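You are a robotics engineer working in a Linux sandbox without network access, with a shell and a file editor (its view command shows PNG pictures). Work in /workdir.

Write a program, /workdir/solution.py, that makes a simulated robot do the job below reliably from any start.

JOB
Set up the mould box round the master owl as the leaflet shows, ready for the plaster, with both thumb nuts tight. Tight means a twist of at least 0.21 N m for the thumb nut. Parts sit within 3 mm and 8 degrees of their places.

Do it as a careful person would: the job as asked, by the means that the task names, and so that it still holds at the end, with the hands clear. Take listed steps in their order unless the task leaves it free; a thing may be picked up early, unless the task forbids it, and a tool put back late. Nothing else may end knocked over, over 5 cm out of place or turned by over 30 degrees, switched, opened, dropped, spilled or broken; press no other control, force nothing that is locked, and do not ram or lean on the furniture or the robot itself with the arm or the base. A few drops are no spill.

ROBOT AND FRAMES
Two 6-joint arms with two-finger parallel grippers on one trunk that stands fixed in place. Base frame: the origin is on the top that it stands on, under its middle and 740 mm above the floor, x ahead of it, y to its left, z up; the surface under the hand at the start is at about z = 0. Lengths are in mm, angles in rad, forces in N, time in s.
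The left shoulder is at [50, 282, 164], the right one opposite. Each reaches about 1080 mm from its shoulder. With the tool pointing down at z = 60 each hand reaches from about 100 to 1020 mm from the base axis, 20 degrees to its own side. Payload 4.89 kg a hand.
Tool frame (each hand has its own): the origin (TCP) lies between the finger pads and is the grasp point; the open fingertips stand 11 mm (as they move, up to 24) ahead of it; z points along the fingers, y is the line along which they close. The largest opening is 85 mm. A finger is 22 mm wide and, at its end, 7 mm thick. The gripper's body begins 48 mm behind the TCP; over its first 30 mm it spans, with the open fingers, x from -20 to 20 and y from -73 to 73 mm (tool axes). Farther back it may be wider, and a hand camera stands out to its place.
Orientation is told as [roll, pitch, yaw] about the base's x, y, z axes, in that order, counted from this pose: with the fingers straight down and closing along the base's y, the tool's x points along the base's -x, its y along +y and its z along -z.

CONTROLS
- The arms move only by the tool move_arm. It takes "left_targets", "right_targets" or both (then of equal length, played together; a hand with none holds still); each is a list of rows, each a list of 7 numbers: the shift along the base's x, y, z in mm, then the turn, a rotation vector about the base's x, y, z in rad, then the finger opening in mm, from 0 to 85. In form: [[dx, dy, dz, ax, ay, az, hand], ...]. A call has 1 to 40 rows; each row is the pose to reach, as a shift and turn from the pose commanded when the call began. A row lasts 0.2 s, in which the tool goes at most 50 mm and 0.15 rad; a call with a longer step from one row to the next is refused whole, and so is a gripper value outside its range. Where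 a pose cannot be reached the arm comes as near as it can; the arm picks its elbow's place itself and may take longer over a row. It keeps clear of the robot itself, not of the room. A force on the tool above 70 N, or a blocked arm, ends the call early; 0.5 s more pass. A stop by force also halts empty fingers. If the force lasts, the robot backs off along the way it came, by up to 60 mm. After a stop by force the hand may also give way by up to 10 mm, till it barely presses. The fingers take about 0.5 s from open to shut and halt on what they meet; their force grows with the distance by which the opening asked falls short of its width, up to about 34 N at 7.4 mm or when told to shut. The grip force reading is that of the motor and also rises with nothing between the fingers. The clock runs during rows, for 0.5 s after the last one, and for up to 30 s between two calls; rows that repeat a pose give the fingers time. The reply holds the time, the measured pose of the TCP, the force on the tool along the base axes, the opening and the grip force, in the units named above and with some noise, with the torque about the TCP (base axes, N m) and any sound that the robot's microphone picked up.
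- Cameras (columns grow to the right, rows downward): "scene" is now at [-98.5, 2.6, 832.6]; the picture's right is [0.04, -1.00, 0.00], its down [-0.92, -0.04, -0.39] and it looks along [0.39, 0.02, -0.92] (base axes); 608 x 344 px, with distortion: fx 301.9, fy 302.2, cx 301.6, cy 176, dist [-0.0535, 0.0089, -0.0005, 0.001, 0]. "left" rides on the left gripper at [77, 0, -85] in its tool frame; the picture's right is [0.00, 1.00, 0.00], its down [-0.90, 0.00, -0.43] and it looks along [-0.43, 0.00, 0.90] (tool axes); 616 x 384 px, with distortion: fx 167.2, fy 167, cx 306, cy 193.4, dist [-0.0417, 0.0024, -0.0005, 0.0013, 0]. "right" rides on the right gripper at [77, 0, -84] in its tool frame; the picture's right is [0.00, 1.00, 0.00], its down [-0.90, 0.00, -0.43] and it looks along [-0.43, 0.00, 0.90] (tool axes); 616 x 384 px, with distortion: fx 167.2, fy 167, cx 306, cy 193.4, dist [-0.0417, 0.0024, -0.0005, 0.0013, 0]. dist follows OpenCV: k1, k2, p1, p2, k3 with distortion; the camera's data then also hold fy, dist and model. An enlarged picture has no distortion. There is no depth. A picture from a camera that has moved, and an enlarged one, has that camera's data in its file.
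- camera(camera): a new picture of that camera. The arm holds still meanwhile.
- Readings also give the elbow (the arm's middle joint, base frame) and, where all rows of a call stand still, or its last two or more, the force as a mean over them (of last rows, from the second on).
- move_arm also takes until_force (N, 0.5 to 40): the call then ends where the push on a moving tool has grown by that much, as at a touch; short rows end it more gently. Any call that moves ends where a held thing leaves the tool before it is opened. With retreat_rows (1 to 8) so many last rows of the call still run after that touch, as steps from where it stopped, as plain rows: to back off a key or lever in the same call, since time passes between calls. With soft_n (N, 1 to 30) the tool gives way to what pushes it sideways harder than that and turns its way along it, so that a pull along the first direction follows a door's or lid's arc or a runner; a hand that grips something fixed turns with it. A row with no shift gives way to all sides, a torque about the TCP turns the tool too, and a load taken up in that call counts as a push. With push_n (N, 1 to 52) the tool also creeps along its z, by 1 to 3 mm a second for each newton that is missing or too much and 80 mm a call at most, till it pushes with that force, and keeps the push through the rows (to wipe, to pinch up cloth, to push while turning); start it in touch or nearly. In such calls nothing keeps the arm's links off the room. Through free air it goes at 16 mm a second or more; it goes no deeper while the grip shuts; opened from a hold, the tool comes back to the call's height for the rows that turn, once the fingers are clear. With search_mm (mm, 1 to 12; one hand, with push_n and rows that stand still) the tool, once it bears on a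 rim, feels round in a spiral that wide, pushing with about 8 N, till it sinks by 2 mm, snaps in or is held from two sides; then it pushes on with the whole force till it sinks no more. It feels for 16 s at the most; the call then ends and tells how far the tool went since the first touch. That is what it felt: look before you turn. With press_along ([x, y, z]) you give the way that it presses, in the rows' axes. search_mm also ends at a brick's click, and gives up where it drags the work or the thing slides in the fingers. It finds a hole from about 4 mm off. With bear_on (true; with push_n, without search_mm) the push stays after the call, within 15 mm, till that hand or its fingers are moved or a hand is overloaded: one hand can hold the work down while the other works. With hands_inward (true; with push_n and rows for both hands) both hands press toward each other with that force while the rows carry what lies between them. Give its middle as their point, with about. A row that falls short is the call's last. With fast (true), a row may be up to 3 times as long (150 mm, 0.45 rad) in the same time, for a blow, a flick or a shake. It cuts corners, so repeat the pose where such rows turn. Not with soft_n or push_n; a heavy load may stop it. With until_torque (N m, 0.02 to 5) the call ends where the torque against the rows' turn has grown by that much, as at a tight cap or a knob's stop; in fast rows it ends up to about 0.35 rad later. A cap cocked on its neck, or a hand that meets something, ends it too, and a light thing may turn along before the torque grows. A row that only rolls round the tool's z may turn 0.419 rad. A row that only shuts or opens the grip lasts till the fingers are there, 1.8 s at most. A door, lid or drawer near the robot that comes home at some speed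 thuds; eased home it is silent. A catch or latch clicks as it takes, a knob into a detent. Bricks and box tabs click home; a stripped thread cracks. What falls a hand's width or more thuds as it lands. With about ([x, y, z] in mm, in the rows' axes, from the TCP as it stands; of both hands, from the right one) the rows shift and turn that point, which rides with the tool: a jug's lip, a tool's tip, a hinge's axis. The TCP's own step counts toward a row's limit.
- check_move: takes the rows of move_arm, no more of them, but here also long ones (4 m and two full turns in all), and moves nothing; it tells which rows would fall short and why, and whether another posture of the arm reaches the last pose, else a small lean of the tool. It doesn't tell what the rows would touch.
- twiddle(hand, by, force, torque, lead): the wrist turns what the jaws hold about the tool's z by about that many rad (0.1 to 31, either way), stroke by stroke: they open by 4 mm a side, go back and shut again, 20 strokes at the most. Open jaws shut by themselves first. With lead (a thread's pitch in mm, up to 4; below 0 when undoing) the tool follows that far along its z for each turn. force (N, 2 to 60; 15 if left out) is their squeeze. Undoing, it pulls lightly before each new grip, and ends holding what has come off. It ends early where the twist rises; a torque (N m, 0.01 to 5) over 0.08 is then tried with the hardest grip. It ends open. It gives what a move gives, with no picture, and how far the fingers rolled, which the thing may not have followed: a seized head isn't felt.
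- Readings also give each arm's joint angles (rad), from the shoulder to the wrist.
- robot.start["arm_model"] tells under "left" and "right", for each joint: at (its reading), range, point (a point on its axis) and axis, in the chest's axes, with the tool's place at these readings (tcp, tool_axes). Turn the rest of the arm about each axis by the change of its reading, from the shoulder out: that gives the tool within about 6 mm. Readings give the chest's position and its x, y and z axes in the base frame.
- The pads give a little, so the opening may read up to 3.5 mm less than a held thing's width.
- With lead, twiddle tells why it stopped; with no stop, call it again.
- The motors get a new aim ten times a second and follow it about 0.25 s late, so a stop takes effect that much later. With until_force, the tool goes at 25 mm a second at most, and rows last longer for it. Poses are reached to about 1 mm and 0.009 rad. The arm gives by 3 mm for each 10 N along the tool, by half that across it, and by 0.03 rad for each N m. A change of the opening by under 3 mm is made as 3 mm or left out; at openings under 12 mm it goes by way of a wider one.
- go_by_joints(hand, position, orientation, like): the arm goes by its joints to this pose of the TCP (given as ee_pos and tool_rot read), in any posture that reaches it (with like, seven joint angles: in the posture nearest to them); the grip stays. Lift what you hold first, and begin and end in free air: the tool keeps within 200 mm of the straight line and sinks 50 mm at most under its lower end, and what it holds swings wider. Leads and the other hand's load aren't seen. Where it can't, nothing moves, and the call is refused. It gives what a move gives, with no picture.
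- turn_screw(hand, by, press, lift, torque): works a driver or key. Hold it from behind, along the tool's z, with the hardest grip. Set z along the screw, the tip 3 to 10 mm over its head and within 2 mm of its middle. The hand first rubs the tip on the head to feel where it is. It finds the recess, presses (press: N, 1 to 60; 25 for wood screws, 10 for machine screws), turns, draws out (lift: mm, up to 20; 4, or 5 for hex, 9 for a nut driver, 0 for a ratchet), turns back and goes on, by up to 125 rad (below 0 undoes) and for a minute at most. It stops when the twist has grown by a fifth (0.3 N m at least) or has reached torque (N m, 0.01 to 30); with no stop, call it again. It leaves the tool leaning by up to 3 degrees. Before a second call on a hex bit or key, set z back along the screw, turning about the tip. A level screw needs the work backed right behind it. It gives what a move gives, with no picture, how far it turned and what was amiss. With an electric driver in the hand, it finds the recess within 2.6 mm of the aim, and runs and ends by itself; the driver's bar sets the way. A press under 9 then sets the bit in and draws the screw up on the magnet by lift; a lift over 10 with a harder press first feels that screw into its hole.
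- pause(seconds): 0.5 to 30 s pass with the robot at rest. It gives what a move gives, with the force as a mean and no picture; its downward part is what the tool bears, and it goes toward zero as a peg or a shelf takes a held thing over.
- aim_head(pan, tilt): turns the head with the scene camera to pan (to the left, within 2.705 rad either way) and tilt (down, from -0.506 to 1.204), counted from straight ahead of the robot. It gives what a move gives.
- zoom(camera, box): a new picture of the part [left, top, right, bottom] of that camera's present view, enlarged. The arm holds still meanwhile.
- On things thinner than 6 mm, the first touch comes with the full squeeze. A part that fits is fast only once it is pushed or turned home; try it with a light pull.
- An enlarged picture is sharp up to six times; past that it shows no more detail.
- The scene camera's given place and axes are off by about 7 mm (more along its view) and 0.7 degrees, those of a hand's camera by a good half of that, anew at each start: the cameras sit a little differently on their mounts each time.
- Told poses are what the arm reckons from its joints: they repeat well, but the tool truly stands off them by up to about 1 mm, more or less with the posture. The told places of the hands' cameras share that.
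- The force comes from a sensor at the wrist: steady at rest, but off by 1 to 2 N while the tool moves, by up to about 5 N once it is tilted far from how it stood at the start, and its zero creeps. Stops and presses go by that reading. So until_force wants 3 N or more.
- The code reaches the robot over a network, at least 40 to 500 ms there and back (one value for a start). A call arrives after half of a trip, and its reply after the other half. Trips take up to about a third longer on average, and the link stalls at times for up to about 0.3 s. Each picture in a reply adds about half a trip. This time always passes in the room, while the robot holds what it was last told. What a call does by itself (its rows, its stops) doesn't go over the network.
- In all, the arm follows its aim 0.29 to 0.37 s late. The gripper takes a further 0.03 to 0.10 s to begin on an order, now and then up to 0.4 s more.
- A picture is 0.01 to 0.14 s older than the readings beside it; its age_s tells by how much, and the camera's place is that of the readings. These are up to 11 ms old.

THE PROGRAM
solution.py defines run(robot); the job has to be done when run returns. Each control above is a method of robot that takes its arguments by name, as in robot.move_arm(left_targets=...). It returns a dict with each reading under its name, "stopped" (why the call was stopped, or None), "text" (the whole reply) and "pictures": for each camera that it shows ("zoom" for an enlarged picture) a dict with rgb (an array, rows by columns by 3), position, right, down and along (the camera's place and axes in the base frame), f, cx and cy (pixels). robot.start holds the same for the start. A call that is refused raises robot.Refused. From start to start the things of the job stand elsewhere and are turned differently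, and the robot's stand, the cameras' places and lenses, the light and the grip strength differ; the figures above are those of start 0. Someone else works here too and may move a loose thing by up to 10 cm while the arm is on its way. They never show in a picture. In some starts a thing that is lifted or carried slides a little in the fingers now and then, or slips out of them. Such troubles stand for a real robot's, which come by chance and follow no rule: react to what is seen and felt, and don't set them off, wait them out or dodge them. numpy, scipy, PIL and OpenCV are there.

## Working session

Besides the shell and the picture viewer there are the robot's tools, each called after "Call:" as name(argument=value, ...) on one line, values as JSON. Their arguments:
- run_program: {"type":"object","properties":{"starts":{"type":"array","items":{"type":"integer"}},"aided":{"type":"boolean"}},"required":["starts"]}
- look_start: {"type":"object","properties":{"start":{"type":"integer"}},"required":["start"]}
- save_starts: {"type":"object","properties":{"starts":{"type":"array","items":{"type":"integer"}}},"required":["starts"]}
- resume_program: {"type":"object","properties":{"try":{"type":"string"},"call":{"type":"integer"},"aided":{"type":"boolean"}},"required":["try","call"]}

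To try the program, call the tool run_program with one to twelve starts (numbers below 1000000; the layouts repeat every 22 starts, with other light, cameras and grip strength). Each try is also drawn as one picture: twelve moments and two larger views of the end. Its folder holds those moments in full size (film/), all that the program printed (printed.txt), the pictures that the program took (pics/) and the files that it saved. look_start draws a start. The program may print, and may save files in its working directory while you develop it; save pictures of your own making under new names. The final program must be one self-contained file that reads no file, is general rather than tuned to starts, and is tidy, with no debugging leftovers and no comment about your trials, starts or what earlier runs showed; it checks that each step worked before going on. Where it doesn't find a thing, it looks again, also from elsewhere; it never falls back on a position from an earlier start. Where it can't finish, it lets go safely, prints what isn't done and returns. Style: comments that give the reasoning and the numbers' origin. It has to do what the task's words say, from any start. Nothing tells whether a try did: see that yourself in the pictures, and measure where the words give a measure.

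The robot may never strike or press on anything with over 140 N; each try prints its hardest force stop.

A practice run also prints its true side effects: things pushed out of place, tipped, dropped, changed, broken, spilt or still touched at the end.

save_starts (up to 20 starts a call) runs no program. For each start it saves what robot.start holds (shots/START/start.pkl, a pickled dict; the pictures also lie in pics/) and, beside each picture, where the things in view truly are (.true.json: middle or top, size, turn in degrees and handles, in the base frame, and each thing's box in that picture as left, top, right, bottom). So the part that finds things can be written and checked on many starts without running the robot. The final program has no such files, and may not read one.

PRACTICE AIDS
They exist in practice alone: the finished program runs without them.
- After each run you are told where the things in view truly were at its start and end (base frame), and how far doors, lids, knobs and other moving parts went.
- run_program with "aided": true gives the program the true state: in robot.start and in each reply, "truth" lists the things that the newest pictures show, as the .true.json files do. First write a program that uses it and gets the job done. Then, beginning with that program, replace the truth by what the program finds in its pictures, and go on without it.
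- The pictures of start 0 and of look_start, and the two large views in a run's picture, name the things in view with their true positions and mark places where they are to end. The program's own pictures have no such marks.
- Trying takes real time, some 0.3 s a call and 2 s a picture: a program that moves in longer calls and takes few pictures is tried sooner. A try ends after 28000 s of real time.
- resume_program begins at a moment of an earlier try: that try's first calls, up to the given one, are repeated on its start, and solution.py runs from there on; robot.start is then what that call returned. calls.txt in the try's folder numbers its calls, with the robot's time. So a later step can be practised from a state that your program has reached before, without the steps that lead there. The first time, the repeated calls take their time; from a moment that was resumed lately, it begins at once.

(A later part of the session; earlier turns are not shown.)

View /tmp/a.png

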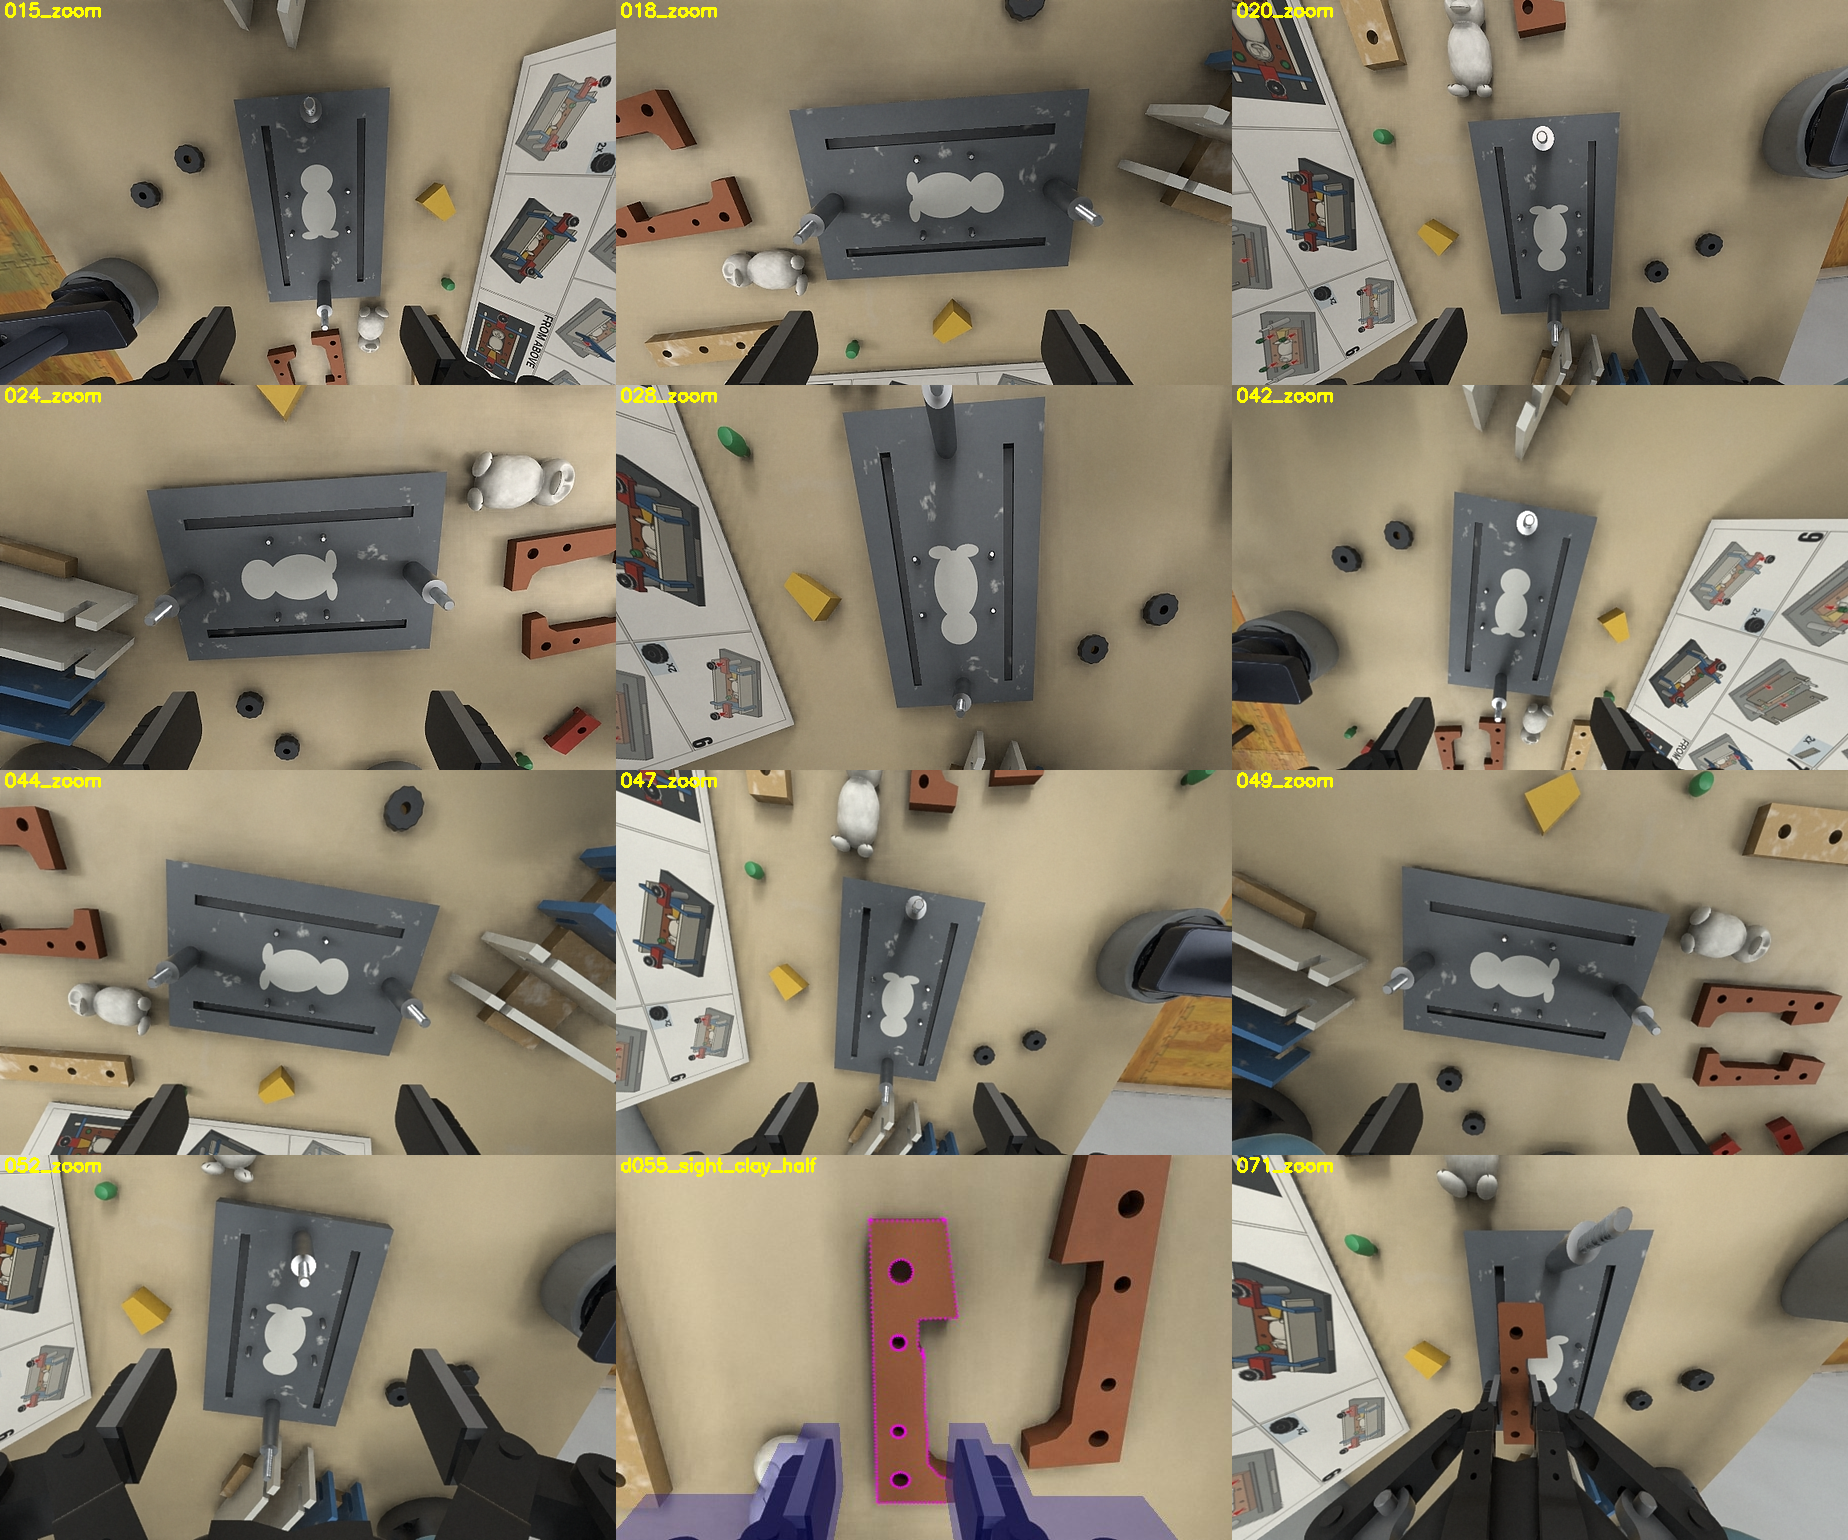

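```bash
cd /workdir/dev; wc -l *.py; cat build.sh; cat a_geom.py b_arm.py
```

```text
   121 a_geom.py
   168 b_arm.py
   185 c_shapes.py
   147 d_view.py
    17 e1.py
    39 e2.py
    46 e3.py
    41 e4.py
    12 e5.py
   120 e_find.py
    79 f_parts.py
   261 g_rig.py
   273 h_look.py
   160 i_job.py
    15 m1.py
    26 m2.py
    17 m3.py
    48 m4.py
    12 m5.py
    34 m6.py
    69 meas.py
     9 mont.py
    26 s1.py
    32 s2.py
    27 s3.py
    10 sh.py
    14 tl.py
    13 top.py
    56 xlib.py
    83 z_debug.py
  2160 total
#!/bin/bash
cd /workdir/dev; cat a_geom.py b_arm.py c_shapes.py d_view.py e_find.py f_parts.py g_rig.py h_look.py i_job.py "$@" > ../solution.py; python -c "
import runpy,time;t=time.time();runpy.run_path('../solution.py');print('built',round(time.time()-t,1),'s')"; wc -l ../solution.py
import itertools

import cv2
import numpy as np
from scipy.optimize import least_squares
from scipy.spatial import ConvexHull
from scipy.spatial.transform import Rotation

# ----------------------------------------------------------------------------
# Poses: 4 x 4 matrices, mm and rad.
# ----------------------------------------------------------------------------

PI = np.pi
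UP = np.array([0.0, 0.0, 1.0])
TOOL_DOWN = np.diag([-1.0, 1.0, -1.0, 1.0])     # the tool's axes at roll = pitch = yaw = 0


def pose(shift=(0, 0, 0), turn=(0, 0, 0)):
    T = np.eye(4)
    T[:3, :3] = cv2.Rodrigues(np.array(turn, float))[0]
    T[:3, 3] = shift
    return T


def flat(x, y, yaw=0.0, z=0.0):
    return pose((x, y, z), (0, 0, yaw))


def inv(T):
    out = np.eye(4)
    out[:3, :3] = T[:3, :3].T
    out[:3, 3] = -T[:3, :3].T @ T[:3, 3]
    return out


def apply(T, points):
    return np.asarray(points, float) @ T[:3, :3].T + T[:3, 3]


def shifted(T, by):
    return pose(by) @ T


def turn_of(T):
    return Rotation.from_matrix(T[:3, :3]).as_rotvec()


def yaw_of(T):
    return np.arctan2(T[1, 0], T[0, 0])


def tilt_of(T):
    return np.arccos(np.clip(T[2, 2], -1, 1))


def distance(A, B):
    return np.linalg.norm(A[:3, 3] - B[:3, 3])


def angle(A, B):
    return np.linalg.norm(turn_of(inv(A) @ B))


def blend(A, B, share):
    """The pose that lies this share of the straight way from A to B."""
    T = A @ pose(turn=share * turn_of(inv(A) @ B))
    T[:3, 3] = A[:3, 3] + share * (B[:3, 3] - A[:3, 3])
    return T


def unit(v):
    return v / np.maximum(np.linalg.norm(v, axis=-1, keepdims=True), 1e-9)


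def box(x, y, z, round_=False):
    """A box from its ranges along the three axes, as (pose of its middle, half sizes, round).
    A round one stands for the upright cylinder in it."""
    ranges = np.array([x, y, z], float)
    return pose(ranges.mean(1)), np.abs(ranges[:, 1] - ranges[:, 0]) / 2, round_


def moved(T, boxes):
    return [(T @ frame, half, round_) for frame, half, round_ in boxes]


CUBE = np.array(list(itertools.product((-1.0, 1.0), repeat=3)))


def corners(frame, half, _=False):
    return apply(frame, CUBE * half)


class Boxes:
    """A set of boxes to keep clear of."""

    FAR = 60.0      # no margin that is asked for is as wide as this

    def __init__(self, boxes):
        frames = np.array([frame for frame, _, _ in boxes]).reshape(-1, 4, 4)
        self.half = np.array([half for _, half, _ in boxes]).reshape(-1, 3)
        self.round = np.array([round_ for _, _, round_ in boxes], bool)
        self.axes, self.middle = frames[:, :3, :3], frames[:, :3, 3]
        self.extent = np.einsum("bij,bj->bi", np.abs(self.axes), self.half)

    def gap(self, balls):
        """For each row of balls (x, y, z, radius), its least distance to a box; below zero inside one."""
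        points, radii = balls[..., :3], balls[..., 3]
        reach = self.extent + self.FAR + radii.max()
        near = ((points.min((0, 1)) < self.middle + reach) & (points.max((0, 1)) > self.middle - reach)).all(1)
        least = np.full(len(balls), self.FAR)
        for i in np.nonzero(near)[0]:
            local = np.abs((points - self.middle[i]) @ self.axes[i])
            x, y, z = np.moveaxis(local - self.half[i], -1, 0)
            across = np.hypot(local[..., 0], local[..., 1]) - self.half[i, 0] if self.round[i] else beyond(x, y)
            least = np.minimum(least, (beyond(across, z) - radii).min(1))
        return least


def beyond(a, b):
    """The distance from a corner's inside, for a point that lies a and b beyond its two faces."""
    return np.where((a > 0) & (b > 0), np.hypot(a, b), np.maximum(a, b))

# ----------------------------------------------------------------------------
# The arms' kinematics and bodies.
# The link lengths are read off robot.start["arm_model"]; the left arm is the
# mirror image of the right one. Joints: pan, shoulder, elbow, three at the wrist.
# ----------------------------------------------------------------------------

SIDE = {"left": -1.0, "right": 1.0}
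ARM_FOOT = np.array([60.0, -420.0, 164.0])      # the right arm's pan axis at shoulder height
UPPER_ARM, FOREARM, WRIST, WRIST_TO_TCP = 425.0, 392.0, 100.0, 242.0
OFFSET = 134.0                                  # the tool's plane lies this far beside the pan axis
# The told joint ranges, each less 0.05 to 0.1 rad. The elbow and the fifth joint
# also stay away from stretched, where rows of tool poses would be ambiguous.
JOINT_LOW = np.array([-2.88, -1.55, 0.30, -1.05, 0.45, -2.98])
JOINT_HIGH = np.array([2.88, 1.85, 2.81, 4.65, 2.69, 2.98])


def links(hand, q):
    """Axes and joint places for rows of joint angles, as of the right arm."""
    pan, lift, elbow, w1, w2, w3 = np.atleast_2d(q).T[:, :, None]
    ahead = np.hstack([np.cos(pan), np.sin(pan), 0 * pan])
    side = np.hstack([-np.sin(pan), np.cos(pan), 0 * pan])
    upper = np.sin(lift) * ahead + np.cos(lift) * UP
    fore = np.sin(lift + elbow) * ahead + np.cos(lift + elbow) * UP
    axis = np.cos(lift + elbow - w1) * ahead - np.sin(lift + elbow - w1) * UP
    z = np.sin(w2) * np.cross(side, axis) + np.cos(w2) * side
    x = -np.cos(w3) * axis - np.sin(w3) * np.cross(z, axis)
    knee = ARM_FOOT + UPPER_ARM * upper
    wrist = knee + FOREARM * fore
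    centre = wrist + OFFSET * side + WRIST * axis
    flip = np.array([1, SIDE[hand], 1])
    parts = dict(side=side, upper=upper, fore=fore, axis=axis, x=x, z=z, knee=knee,
                 wrist=wrist, centre=centre, foot=ARM_FOOT + 0 * knee)
    return {name: value * flip for name, value in parts.items()}


def tool_poses(hand, q):
    k = links(hand, q)
    T = np.tile(np.eye(4), (len(k["z"]), 1, 1))
    T[:, :3, 0], T[:, :3, 1], T[:, :3, 2] = k["x"], np.cross(k["z"], k["x"]), k["z"]
    T[:, :3, 3] = k["centre"] + WRIST_TO_TCP * k["z"]
    return T


def joints_for(hand, poses):
    """Joint angles for tool poses, elbow up; NaN where a pose is out of reach."""
    T = np.asarray(poses).reshape(-1, 4, 4)
    flip = np.array([1, SIDE[hand], 1])
    x, z = T[:, :3, 0] * flip, T[:, :3, 2] * flip
    centre = T[:, :3, 3] * flip - WRIST_TO_TCP * z - ARM_FOOT
    with np.errstate(invalid="ignore"):
        pan = (np.arctan2(centre[:, 1], centre[:, 0])
               - np.arcsin(OFFSET / np.hypot(centre[:, 0], centre[:, 1])))
        ahead = np.stack([np.cos(pan), np.sin(pan), 0 * pan], 1)
        side = np.cross(UP, ahead)
        axis = unit(np.cross(z, side))
        wrist = centre - WRIST * axis
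        out, high = (wrist * ahead).sum(1), wrist[:, 2]
        elbow = np.arccos((out ** 2 + high ** 2 - UPPER_ARM ** 2 - FOREARM ** 2)
                          / (2 * UPPER_ARM * FOREARM))
        lift = np.arctan2(out, high) - np.arctan2(FOREARM * np.sin(elbow),
                                                  UPPER_ARM + FOREARM * np.cos(elbow))
        w1 = lift + elbow - np.arctan2(-axis[:, 2], (axis * ahead).sum(1))
        w2 = np.arccos((z * side).sum(1))
        w3 = np.arctan2((np.cross(x, axis) * z).sum(1), -(axis * x).sum(1))
        q = np.stack([pan, lift, elbow, w1, w2, w3], 1)
        q[~((q >= JOINT_LOW) & (q <= JOINT_HIGH)).all(1)] = np.nan
    return q


def capsules(hand, q):
    """The arm's links as (name, one end, other end, radius), sized like a UR5e's."""
    k = links(hand, q)
    side, foot, knee, wrist, centre, z = (k[n] for n in ("side", "foot", "knee", "wrist", "centre", "z"))
    return [
        ("foot", foot - 160 * UP, foot - 130 * UP, 75),
        ("column", foot - 100 * UP, foot + 20 * UP, 60),
        ("shoulder", foot + 38 * side, foot + 158 * side, 60),
        ("upper", foot + 138 * side, foot + 138 * side + 400 * k["upper"], 52),
        ("elbow", knee + 27 * side, knee + 147 * side, 58),
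        ("fore", knee + 7 * side, wrist + 7 * side, 40),
        ("wrist1", wrist - 13 * side, wrist + 127 * side, 41),
        ("wrist2", centre - 110 * k["axis"], centre + 10 * k["axis"], 41),
        ("wrist3", centre - 20 * z, centre + 112 * z, 41),
    ]


def tip_reach(opening):
    """How far the fingertips stand ahead of the TCP. They swing on 57 mm links; this
    gives the told 11 mm when open and 24 mm when shut, and agrees with touching the table."""
    return np.sqrt(57.15 ** 2 - (opening / 2 - 5.1) ** 2) - 32.3


def hand_boxes(opening):
    """The gripper without its camera, in the tool frame, from the told sizes and from pictures of it."""
    half, tip = opening / 2, tip_reach(opening)
    boxes = [box((-15, 15), (-38, 38), (-105, -48)),
             box((-38, 38), (-38, 38), (-135, -103)),
             box((-55, -30), (-18, 18), (-122, -82))]
    for s in (-1, 1):
        boxes += [box((-11, 11), (s * half, s * (half + 7.5)), (tip - 38, tip)),
                  box((-7, 7), (s * half, s * (half + 14.5)), (tip - 42, tip - 6)),
                  box((-17, 17), (s * (half + 2), s * (half + 34)), (tip - 66, tip - 42)),
                  box((-19, 19), (s * max(half - 14, 5), s * (62 + opening / 7.7)), (tip - 104, tip - 62))]
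    return boxes


def hand_balls(opening):
    """The gripper as balls (x, y, z, radius) in the tool frame, for planning."""
    half, tip = opening / 2, tip_reach(opening)
    balls = [(0, 0, -66, 20), (0, 0, -90, 26), (0, 0, -122, 40), (-41, 0, -102, 25), (82, 0, -100, 21),
             (52, 0, -114, 12)]
    knuckle = np.array([half + 27.5, tip - 52])
    driver = np.array([61 + opening / 21, -67 - opening / 3.9])
    for s in (-1, 1):
        balls += [(x, s * (half + 3.75), tip - z, 4.2) for x in (-7.2, 0, 7.2) for z in (4, 11, 19, 28)]
        balls += [(0, s * (half + 8), tip - z, 7.5) for z in (13, 23, 33)]
        balls += [(x, s * (half + 11), tip - 46, 9) for x in (-10, 10)]
        balls += [(0, s * 27, -92, 19), (0, s * (half / 2 + 10), tip / 2 - 65, 19)]
        for share in (0, 0.33, 0.67, 1):
            y, z = knuckle + share * (driver - knuckle)
            balls += [(x, s * y, z, 9) for x in (-7, 7)]
    return np.array(balls)



def link_balls(links_):
    """Capsules as rows of balls, at most a radius apart."""
    return np.stack([np.c_[a + share * (b - a), np.full(len(a), radius)] for _, a, b, radius in links_
                     for share in np.linspace(0, 1, int(np.linalg.norm(b[0] - a[0]) / radius) + 2)], 1)


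def carried(tools, balls):
    """Balls that ride with the tool, one row of them for each tool pose."""
    points = balls[:, :3] @ tools[:, :3, :3].transpose(0, 2, 1) + tools[:, None, :3, 3]
    return np.concatenate([points, np.broadcast_to(balls[:, 3:], (*points.shape[:2], 1))], 2)


def link_gap(balls, links_):
    """For each row of balls, its least distance to these capsules."""
    least = np.inf
    for _, a, b, radius in links_:
        offset, axis = balls[..., :3] - a[:, None], (b - a)[:, None]
        share = np.clip((offset * axis).sum(2) / (axis * axis).sum(2), 0, 1)
        gaps = np.linalg.norm(offset - share[..., None] * axis, axis=2) - radius - balls[..., 3]
        least = np.minimum(least, gaps.min(1))
    return least


# The scene camera's mast, from pictures of it: a round foot, a plate and a leaning pole.
MAST = [box((-46, 46), (-46, 46), (0, 45), True), box((-80, 65), (-22, 22), (45, 115))] + moved(
    pose((-9, 0, 110), (0, -0.172, 0)), [box((-20, 20), (-20, 20), z, True) for z in ((0, 330), (330, 780))])
BALL = unit(np.array([v for v in itertools.product((-1.0, 0.0, 1.0), repeat=3) if any(v)])) * 1.1


def robot_pieces(joints, openings, eye, slack):
    """Convex pieces that cover the robot as seen from `eye`. They are grown by 0.8 mm and by
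    `slack` times their distance, for the camera's error. Links round the eye itself are left out."""
    def grow(point):
        return 0.8 + slack * np.linalg.norm(point - eye)

    boxes, pieces = MAST[:-1], []           # the pole's top is above or behind every camera's view
    for hand, q in joints.items():
        boxes += moved(tool_poses(hand, q)[0], hand_boxes(openings[hand]))
        for _, a, b, radius in capsules(hand, q):
            if min(np.linalg.norm(a - eye), np.linalg.norm(b - eye)) > 130:
                pieces.append(np.vstack([end + BALL * (radius + grow(end)) for end in (a, b)]))
    return pieces + [corners(frame, half + grow(frame[:3, 3])) for frame, half, _ in boxes]
```

```bash
cd /workdir/dev; cat c_shapes.py d_view.py
```

```text
# ----------------------------------------------------------------------------
# Shapes: unions of convex pieces, plus lines that lie in their faces.
# ----------------------------------------------------------------------------

def ring(x, y, z, a, b=None, start=0.0, end=2 * PI, n=25):
    t = np.linspace(start, end, n)
    return np.c_[x + a * np.cos(t), y + (b or a) * np.sin(t), np.full(n, z)]


def lathe(profile, x=0.0):
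    """A convex turned piece from (radius, height) pairs."""
    return np.vstack([ring(x, 0, z, r, n=33)[:-1] for r, z in profile])


def prism(outline, z0, z1):
    return np.array([(x, y, z) for x, y in outline for z in (z0, z1)], float)


def brick(x, y, z):
    return corners(*box(x, y, z))


def egg(middle, radii, bluntness=2.0, roll=0.0):
    """An ellipsoid round the x axis; a bluntness over 2 makes its flanks straighter."""
    t = np.linspace(-PI / 2, PI / 2, 15)
    along = np.sign(t) * np.abs(np.sin(t)) ** (2 / bluntness)
    across = np.abs(np.cos(t)) ** (2 / bluntness)
    round_x = np.linspace(0, 2 * PI, 24, endpoint=False)
    points = np.array([(a, r * np.cos(w), r * np.sin(w)) for a, r in zip(along, across) for w in round_x])
    return apply(pose(middle, (roll, 0, 0)), np.unique(points.round(5), axis=0) * radii)


class Shape:
    """Holds points along all edges that a picture may show, `step` mm apart.
    A line is (points, normal of the face that it lies in)."""

    def __init__(self, pieces, lines=(), step=1.5, rounded=False):
        hulls = [ConvexHull(piece) for piece in pieces]
        self.pieces = [hull.points[hull.vertices] for hull in hulls]
        self.planes = [np.unique(hull.equations.round(5), axis=0) for hull in hulls]
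        self.cloud = np.vstack(self.pieces)
        self.middle = (self.cloud.min(0) + self.cloud.max(0)) / 2
        self.radius = np.linalg.norm(self.cloud - self.middle, axis=1).max()
        self.boxes = [self._box_round(piece) for piece in self.pieces]
        samples = [self._hull_edges(hull, i, step) for i, hull in enumerate(hulls)]
        for points, normal in lines:
            normals = np.tile(normal, (len(points) - 1, 1))
            samples.append(self._along(points[:-1], points[1:], normals, normals, step))
        self.points, self.ways, self.left, self.right = np.split(np.vstack(samples), 4, axis=1)
        # Facets under 25 degrees apart stand for a round face, which shows only its outline.
        bend = (self.left * self.right).sum(1)
        self.sharp = ((bend < np.cos(np.radians(25))) | (bend > 1 - 1e-9)) & (not rounded)

    @staticmethod
    def _box_round(piece):
        low, high = piece.min(0), piece.max(0)
        radii = np.linalg.norm((piece - (low + high) / 2)[:, :2], axis=1)
        return box(*zip(low, high), round_=radii.max() < 0.51 * (high - low)[:2].min())

    @staticmethod
    def _along(a, b, left, right, step):
        count = np.maximum(np.round(np.linalg.norm(b - a, axis=1) / step), 1).astype(int)
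        edge = np.repeat(np.arange(len(a)), count)
        share = np.concatenate([(np.arange(n) + 0.5) / n for n in count])[:, None]
        return np.hstack([a[edge] + share * (b - a)[edge], unit(b - a)[edge], left[edge], right[edge]])

    def _hull_edges(self, hull, index, step):
        face, k = np.nonzero(hull.neighbors > np.arange(len(hull.simplices))[:, None])
        left, right = hull.equations[face, :3], hull.equations[hull.neighbors[face, k], :3]
        a, b = (hull.points[hull.simplices[face, (k + i) % 3]] for i in (1, 2))
        bent = (left * right).sum(1) < 1 - 1e-5
        samples = self._along(a[bent], b[bent], left[bent], right[bent], step)
        for i, planes in enumerate(self.planes):       # seams between pieces do not show
            if i != index:
                samples = samples[(samples[:, :3] @ planes[:, :3].T + planes[:, 3]).max(1) > 0.05]
        return samples

    def hides(self, points, eye, grow):
        """Which points lie behind this shape grown by so many mm; all in the shape's frame."""
        hidden = np.zeros(len(points), bool)
        for planes in self.planes:
            start = points @ planes[:, :3].T + planes[:, 3] - grow
            fall = start - (planes[:, :3] @ eye + planes[:, 3] - grow)
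            cross = start / np.where(np.abs(fall) < 1e-9, 1e-9, fall)
            enter = np.where(fall >= 0, cross, 0).max(1)
            leave = np.where(fall < 0, cross, 1).min(1)
            hidden |= np.maximum(enter, 0) < np.minimum(leave, 1)
        return hidden

    def edges_seen_from(self, eye):
        sight = unit(eye - self.points)
        left, right = (sight * self.left).sum(1), (sight * self.right).sum(1)
        outline = (left > 0) != (right > 0)
        seen = np.nonzero(outline | (self.sharp & (np.minimum(left, right) > 0.05)))[0]
        seen = seen[~self.hides(self.points[seen], eye, -0.2)]
        return self.points[seen], self.ways[seen]


# All sizes below were measured in enlarged hand-camera pictures of the parts.
# A part's origin lies under its middle, with x along its length.

PLATE_TOP, GROOVE_FLOOR, BOX_TOP, SCREW_TOP = 22.0, 14.0, 84.0, 113.6
CLAY_HEIGHT = 16.0
POST_X, GROOVE_Y, NOTCH_X = 98.0, 50.0, 74.0
SLOT = 4.35                     # half the width of the grooves and notches; boards are 8 thick
STUD_HOLES = ((-54.0, 33.0), (50.0, 33.0))
CLAW_HOLE_X = 9.0


def base_shape():
    """The painted owl's head points to -x, which tells the base's two ends apart."""
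    pieces = [brick((-120, 120), (-78, 78), (2, PLATE_TOP))]
    lines = [ring(-38.5, 0, PLATE_TOP, 16.2, 18.15, 0.7, 2 * PI - 0.7)]
    for s in (-1, 1):
        pieces += [lathe([(9, PLATE_TOP), (9, BOX_TOP)], s * POST_X),
                   lathe([(4, BOX_TOP), (4, SCREW_TOP - 1), (3, SCREW_TOP)], s * POST_X)]
        groove = np.array([(1, 1), (-1, 1), (-1, -1), (1, -1), (1, 1)]) * (95.5, SLOT) + (0, s * GROOVE_Y)
        lines += [np.c_[groove, np.full(5, PLATE_TOP)],
                  ring(-1.4, 0, PLATE_TOP, 28.05, 20.55, s * 0.7, s * 2.5, 13),
                  ring(26, s * 12.55, PLATE_TOP, 5, 10.25, -s * 1.2, s * 2.8, 13)]
    return Shape(pieces, [(line, UP) for line in lines], step=3.0)


def clay_shape(side):
    """The half that lies at +y (side 1) or -y. Its origin is that of the whole bed.
    The outline is cut into convex slices where its inner edge turns inward."""
    inner = [[(-69, 0.3), (-55.3, 0.3), (-51.8, 13)], [(-51.8, 13), (-44, 19.2)], [(-44, 19.2), (-27, 20), (-13, 21.6)],
             [(-13, 21.6), (12.2, 22.6), (18.2, 25.6)], [(18.2, 25.6), (30.4, 25.6)],
             [(30.4, 25.6), (30.9, 8.9), (69, 16)]]
    flip = np.array([1, side, 1])
    pieces = [prism(edge + [(edge[-1][0], 45.1), (edge[0][0], 45.1)], 0, CLAY_HEIGHT) * flip for edge in inner]
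    lines = [(ring(x, y, CLAY_HEIGHT, 4.8) * flip, UP) for x, y in STUD_HOLES]
    lines += [(ring(x, 34, z, 3.4) * flip, way) for x in (-25, 20) for z, way in ((CLAY_HEIGHT, UP), (0, -UP))]
    return Shape(pieces, lines, step=2.0)


def board_shape(length, height, notch_at, notch_z):
    """A board with two notches that span the heights notch_z."""
    rest = (0, notch_z[0]) if notch_z[0] else (notch_z[1], height)
    spans = [(-length / 2, -notch_at - SLOT), (-notch_at + SLOT, notch_at - SLOT), (notch_at + SLOT, length / 2)]
    return Shape([brick((-length / 2, length / 2), (-4, 4), rest)]
                 + [brick(span, (-4, 4), notch_z) for span in spans], step=2.0)


def owl_shape():
    """It lies on its back: head at -x, body, beak and two feet."""
    return Shape([egg((-26.1, 0, 14.8), (14.8, 17.2, 16)), egg((11, 0, 15.7), (24, 20.2, 16.2), 2.35),
                  egg((-20, 0, 29.5), (3, 8, 9))]
                 + [egg((37.3, s * 12.7, 24), (4.75, 5.5, 11), roll=-s * 0.68) for s in (-1, 1)],
                 step=3.0, rounded=True)


def plug_shape():
    return Shape([prism([(-18.3, -8), (18.3, -14.8), (18.3, 14.8), (-18.3, 8)], 0, 26)])


def stud_shape():
    return Shape([lathe([(3.8, 0), (4.4, 0.8), (4.4, 10.2)]),
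                  lathe([(7.3, 10.2), (7.3, 19.8), (5.6, 23.2)])], step=1.0)


def claw_shape():
    """A bar on two feet; the toe that hooks over the short board is at -x."""
    return Shape([brick((-27, 27), (-12, 12), (6, 17)), brick((-27, -22), (-12, 12), (0, 6)),
                  brick((19, 27), (-12, 12), (0, 6))],
                 [(ring(CLAW_HOLE_X, 0, 17, 4.8), UP), (ring(CLAW_HOLE_X, 0, 6, 4.8), -UP)])


def nut_shape():
    """The knob's twelve lobes reach from 14.2 to 15 mm; their mean stands for them."""
    return Shape([lathe([(9, 0), (9, 5.6)]), lathe([(13.8, 5.6), (14.6, 6.4), (14.6, 16.2), (13.8, 17)])],
                 [(ring(0, 0, 17, 4.3, n=49), UP), (ring(0, 0, 0, 4.3, n=49), -UP)])



def leaflet_shape():
    """A panel on a prop, leaning back by 31 degrees; its origin is the middle of its foot."""
    shape = Shape([np.array([(x, y, z) for x in (-210, 210) for y, z in ((0, 3), (160, 265), (193, 3))])], step=5.0)
    shape.boxes = moved(pose(turn=(-np.radians(31), 0, 0)), [box((-210, 210), (0, 160), (0, 310))])
    return shape


def joined(*placed, step):
    return Shape([apply(T, piece) for shape, T in placed for piece in shape.pieces], step=step)

# ----------------------------------------------------------------------------
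# Pictures, and fitting a shape's edges to them.
# ----------------------------------------------------------------------------

def camera_pose(picture):
    T = np.eye(4)
    T[:3, :3] = Rotation.from_matrix(np.c_[picture["right"], picture["down"], picture["along"]]).as_matrix()
    T[:3, 3] = picture["position"]
    return T


def fill(clouds, size):
    canvas = np.zeros((size[1], size[0]), np.uint8)
    for pixels in clouds:
        cv2.fillConvexPoly(canvas, cv2.convexHull((np.clip(pixels, -3e4, 3e4) * 8).astype(np.int32)), 1, shift=3)
    return canvas


def grown(mask, pixels):
    width = 2 * int(round(pixels)) + 1
    return cv2.dilate(mask.astype(np.uint8), cv2.getStructuringElement(cv2.MORPH_ELLIPSE, (width, width))) > 0


class View:
    """A picture without distortion, with its camera's pose."""

    def __init__(self, rgb, T, f, centre):
        self.rgb, self.T, self.f, self.centre = rgb, T, f, np.array(centre, float)
        self.size = np.array(rgb.shape[1::-1])
        self.smooth = cv2.GaussianBlur(rgb.astype(np.float32), (0, 0), 0.7)
        # Most pixels lie on plain faces, so the median step between them is the grain.
        grain = np.median(np.linalg.norm(self.smooth[::3, 2:] - self.smooth[::3, :-2], axis=2))
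        self.faintest_edge = max(5.0, 2.2 * grain)
        self.blocked = np.zeros(rgb.shape[:2], bool)    # where the robot itself is in the picture

    @property
    def eye(self):
        return self.T[:3, 3]

    def project(self, points):
        c = apply(inv(self.T), points)
        return c[..., :2] / np.maximum(c[..., 2:], 1.0) * self.f + self.centre

    def on_level(self, pixels, z):
        """Where the sight lines of these pixels meet the height z (far off if they do not)."""
        flat_rays = (np.asarray(pixels, float) - self.centre) / self.f
        rays = np.concatenate([flat_rays, np.ones_like(flat_rays[..., :1])], -1) @ self.T[:3, :3].T
        return self.eye + rays * (z - self.eye[2]) / np.minimum(rays[..., 2:], -1e-3)

    def pixels_per_mm(self, point):
        return self.f / max(apply(inv(self.T), point)[2], 1.0)

    def inside(self, pixels, border=0.0):
        return ((pixels > border) & (pixels < self.size - 1 - border)).all(-1)

    def at(self, mask, points):
        """The mask's value where these points appear; False outside the picture."""
        pixels = self.project(points)
        column, row = np.clip(pixels.round().astype(int), 0, self.size - 1).T
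        return mask[row, column] & self.inside(pixels, 3)

    def outline(self, pieces):
        """The mask of the pixels that these convex pieces cover."""
        return fill([self.project(piece) for piece in pieces], self.size) > 0

    def edges_near(self, pixels, along, reach):
        """For each pixel, the offset across `along` to the likeliest edge within reach."""
        across = np.c_[-along[:, 1], along[:, 0]]
        steps = np.arange(-int(reach) - 2, int(reach) + 3)
        grid = pixels[:, None] + steps[:, None] * across[:, None]
        strips = [(grid + k * along[:, None]).astype(np.float32) for k in (-1.5, 0, 1.5)]
        colour = sum(cv2.remap(self.smooth, s[..., 0], s[..., 1], cv2.INTER_LINEAR,
                               borderMode=cv2.BORDER_REPLICATE) for s in strips) / 3
        rise = np.linalg.norm(colour[:, 2:] - colour[:, :-2], axis=2)
        before, here, after, steps = rise[:, :-2], rise[:, 1:-1], rise[:, 2:], steps[2:-2]
        peak = (here >= before) & (here >= after) & (here > self.faintest_edge)
        # The square root keeps a glaring edge from outbidding a fair one that is nearer.
        merit = peak * np.sqrt(here) * np.exp(-(steps / reach) ** 2)
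        at = np.arange(len(pixels)), merit.argmax(1)
        bend = np.minimum(before[at] - 2 * here[at] + after[at], -1e-6)
        offset = steps[at[1]] + np.clip(0.5 * (before[at] - after[at]) / bend, -0.5, 0.5)
        return across, offset, peak[at]


def visible_edges(shape, T, view, others):
    """The shape's edge points that this view can show; `others` are (shape, pose) in the way."""
    points, ways = shape.edges_seen_from(apply(inv(T), view.eye))
    world = apply(T, points)
    # Edges at the table drown in their own shadow.
    keep = view.at(~view.blocked, world) & (world[:, 2] > 2.5)
    for other, at in others:
        index = np.nonzero(keep)[0]
        keep[index] = ~other.hides(apply(inv(at), world[index]), apply(inv(at), view.eye), 0.8)
    return points[keep], ways[keep]


def edge_offsets(points, ways, T, view, reach):
    pixels = view.project(apply(T, points))
    along = unit(view.project(apply(T, points + 0.2 * ways)) - pixels)
    return (pixels, *view.edges_near(pixels, along, reach))


def fit(shape, guess, view, doubt, reach, others=(), pivot=None):
    """Moves a shape from `guess` until its edges lie on those in the view.
    doubt: how far the guess may be off in the six ways of the frame `pivot` (mm, rad).
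    reach: how far to look for edges at first (mm).
    Returns the pose and the share of its visible edges that the picture bears out."""
    middle = apply(guess, shape.middle)
    pivot = pose(middle) if pivot is None else pivot
    scale = view.pixels_per_mm(middle)
    firmness = np.diag(1 / np.array(doubt, float) ** 2)
    change, T = np.zeros(6), guess
    for i, pixels_off in enumerate(np.geomspace(max(reach * scale, 3), 2.5, 7)):
        if i % 3 == 0:
            points, ways = visible_edges(shape, T, view, others)
        if len(points) < 20:
            return T, 0.0
        pixels, across, offset, found = edge_offsets(points, ways, T, view, pixels_off)
        target = (pixels * across).sum(1) + offset
        # Neighbouring points err alike: all together count as 30 measurements good to 0.15 mm.
        trust = 30 / len(points) / max(0.15 * scale, 0.4) ** 2
        for _ in range(3):
            world = apply(T, points)
            c = apply(inv(view.T), world)
            miss = target - (view.project(world) * across).sum(1)
            slope = np.c_[across, -(across * c[:, :2]).sum(1) / c[:, 2]] * view.f / c[:, 2:]
            slope = slope @ view.T[:3, :3].T @ pivot[:3, :3]
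            J = np.c_[slope, np.cross(apply(inv(pivot), world), slope)]
            weight = trust * found / (1 + (miss / max(pixels_off / 3.5, 0.7)) ** 2)
            change += np.linalg.solve(J.T * weight @ J + firmness, J.T @ (weight * miss) - firmness @ change)
            T = pivot @ pose(change[:3], change[3:]) @ inv(pivot) @ guess
    # The shapes are true to about 0.4 mm, and an edge is placed to about a pixel.
    near = max(1.2, 0.4 * scale)
    _, _, offset, found = edge_offsets(points, ways, T, view, near + 1)
    return T, float(np.mean(found & (np.abs(offset) < near)))



def best_fit(shape, guesses, view, doubt, reach, others=(), pivot=None):
    """Tries the guesses in turn until one fits beyond doubt; returns the best."""
    best = guesses[0], 0.0
    for guess in guesses:
        best = max(best, fit(shape, guess, view, doubt, reach, others, pivot), key=lambda result: result[1])
        if best[1] > 0.85:
            break
    return best
```

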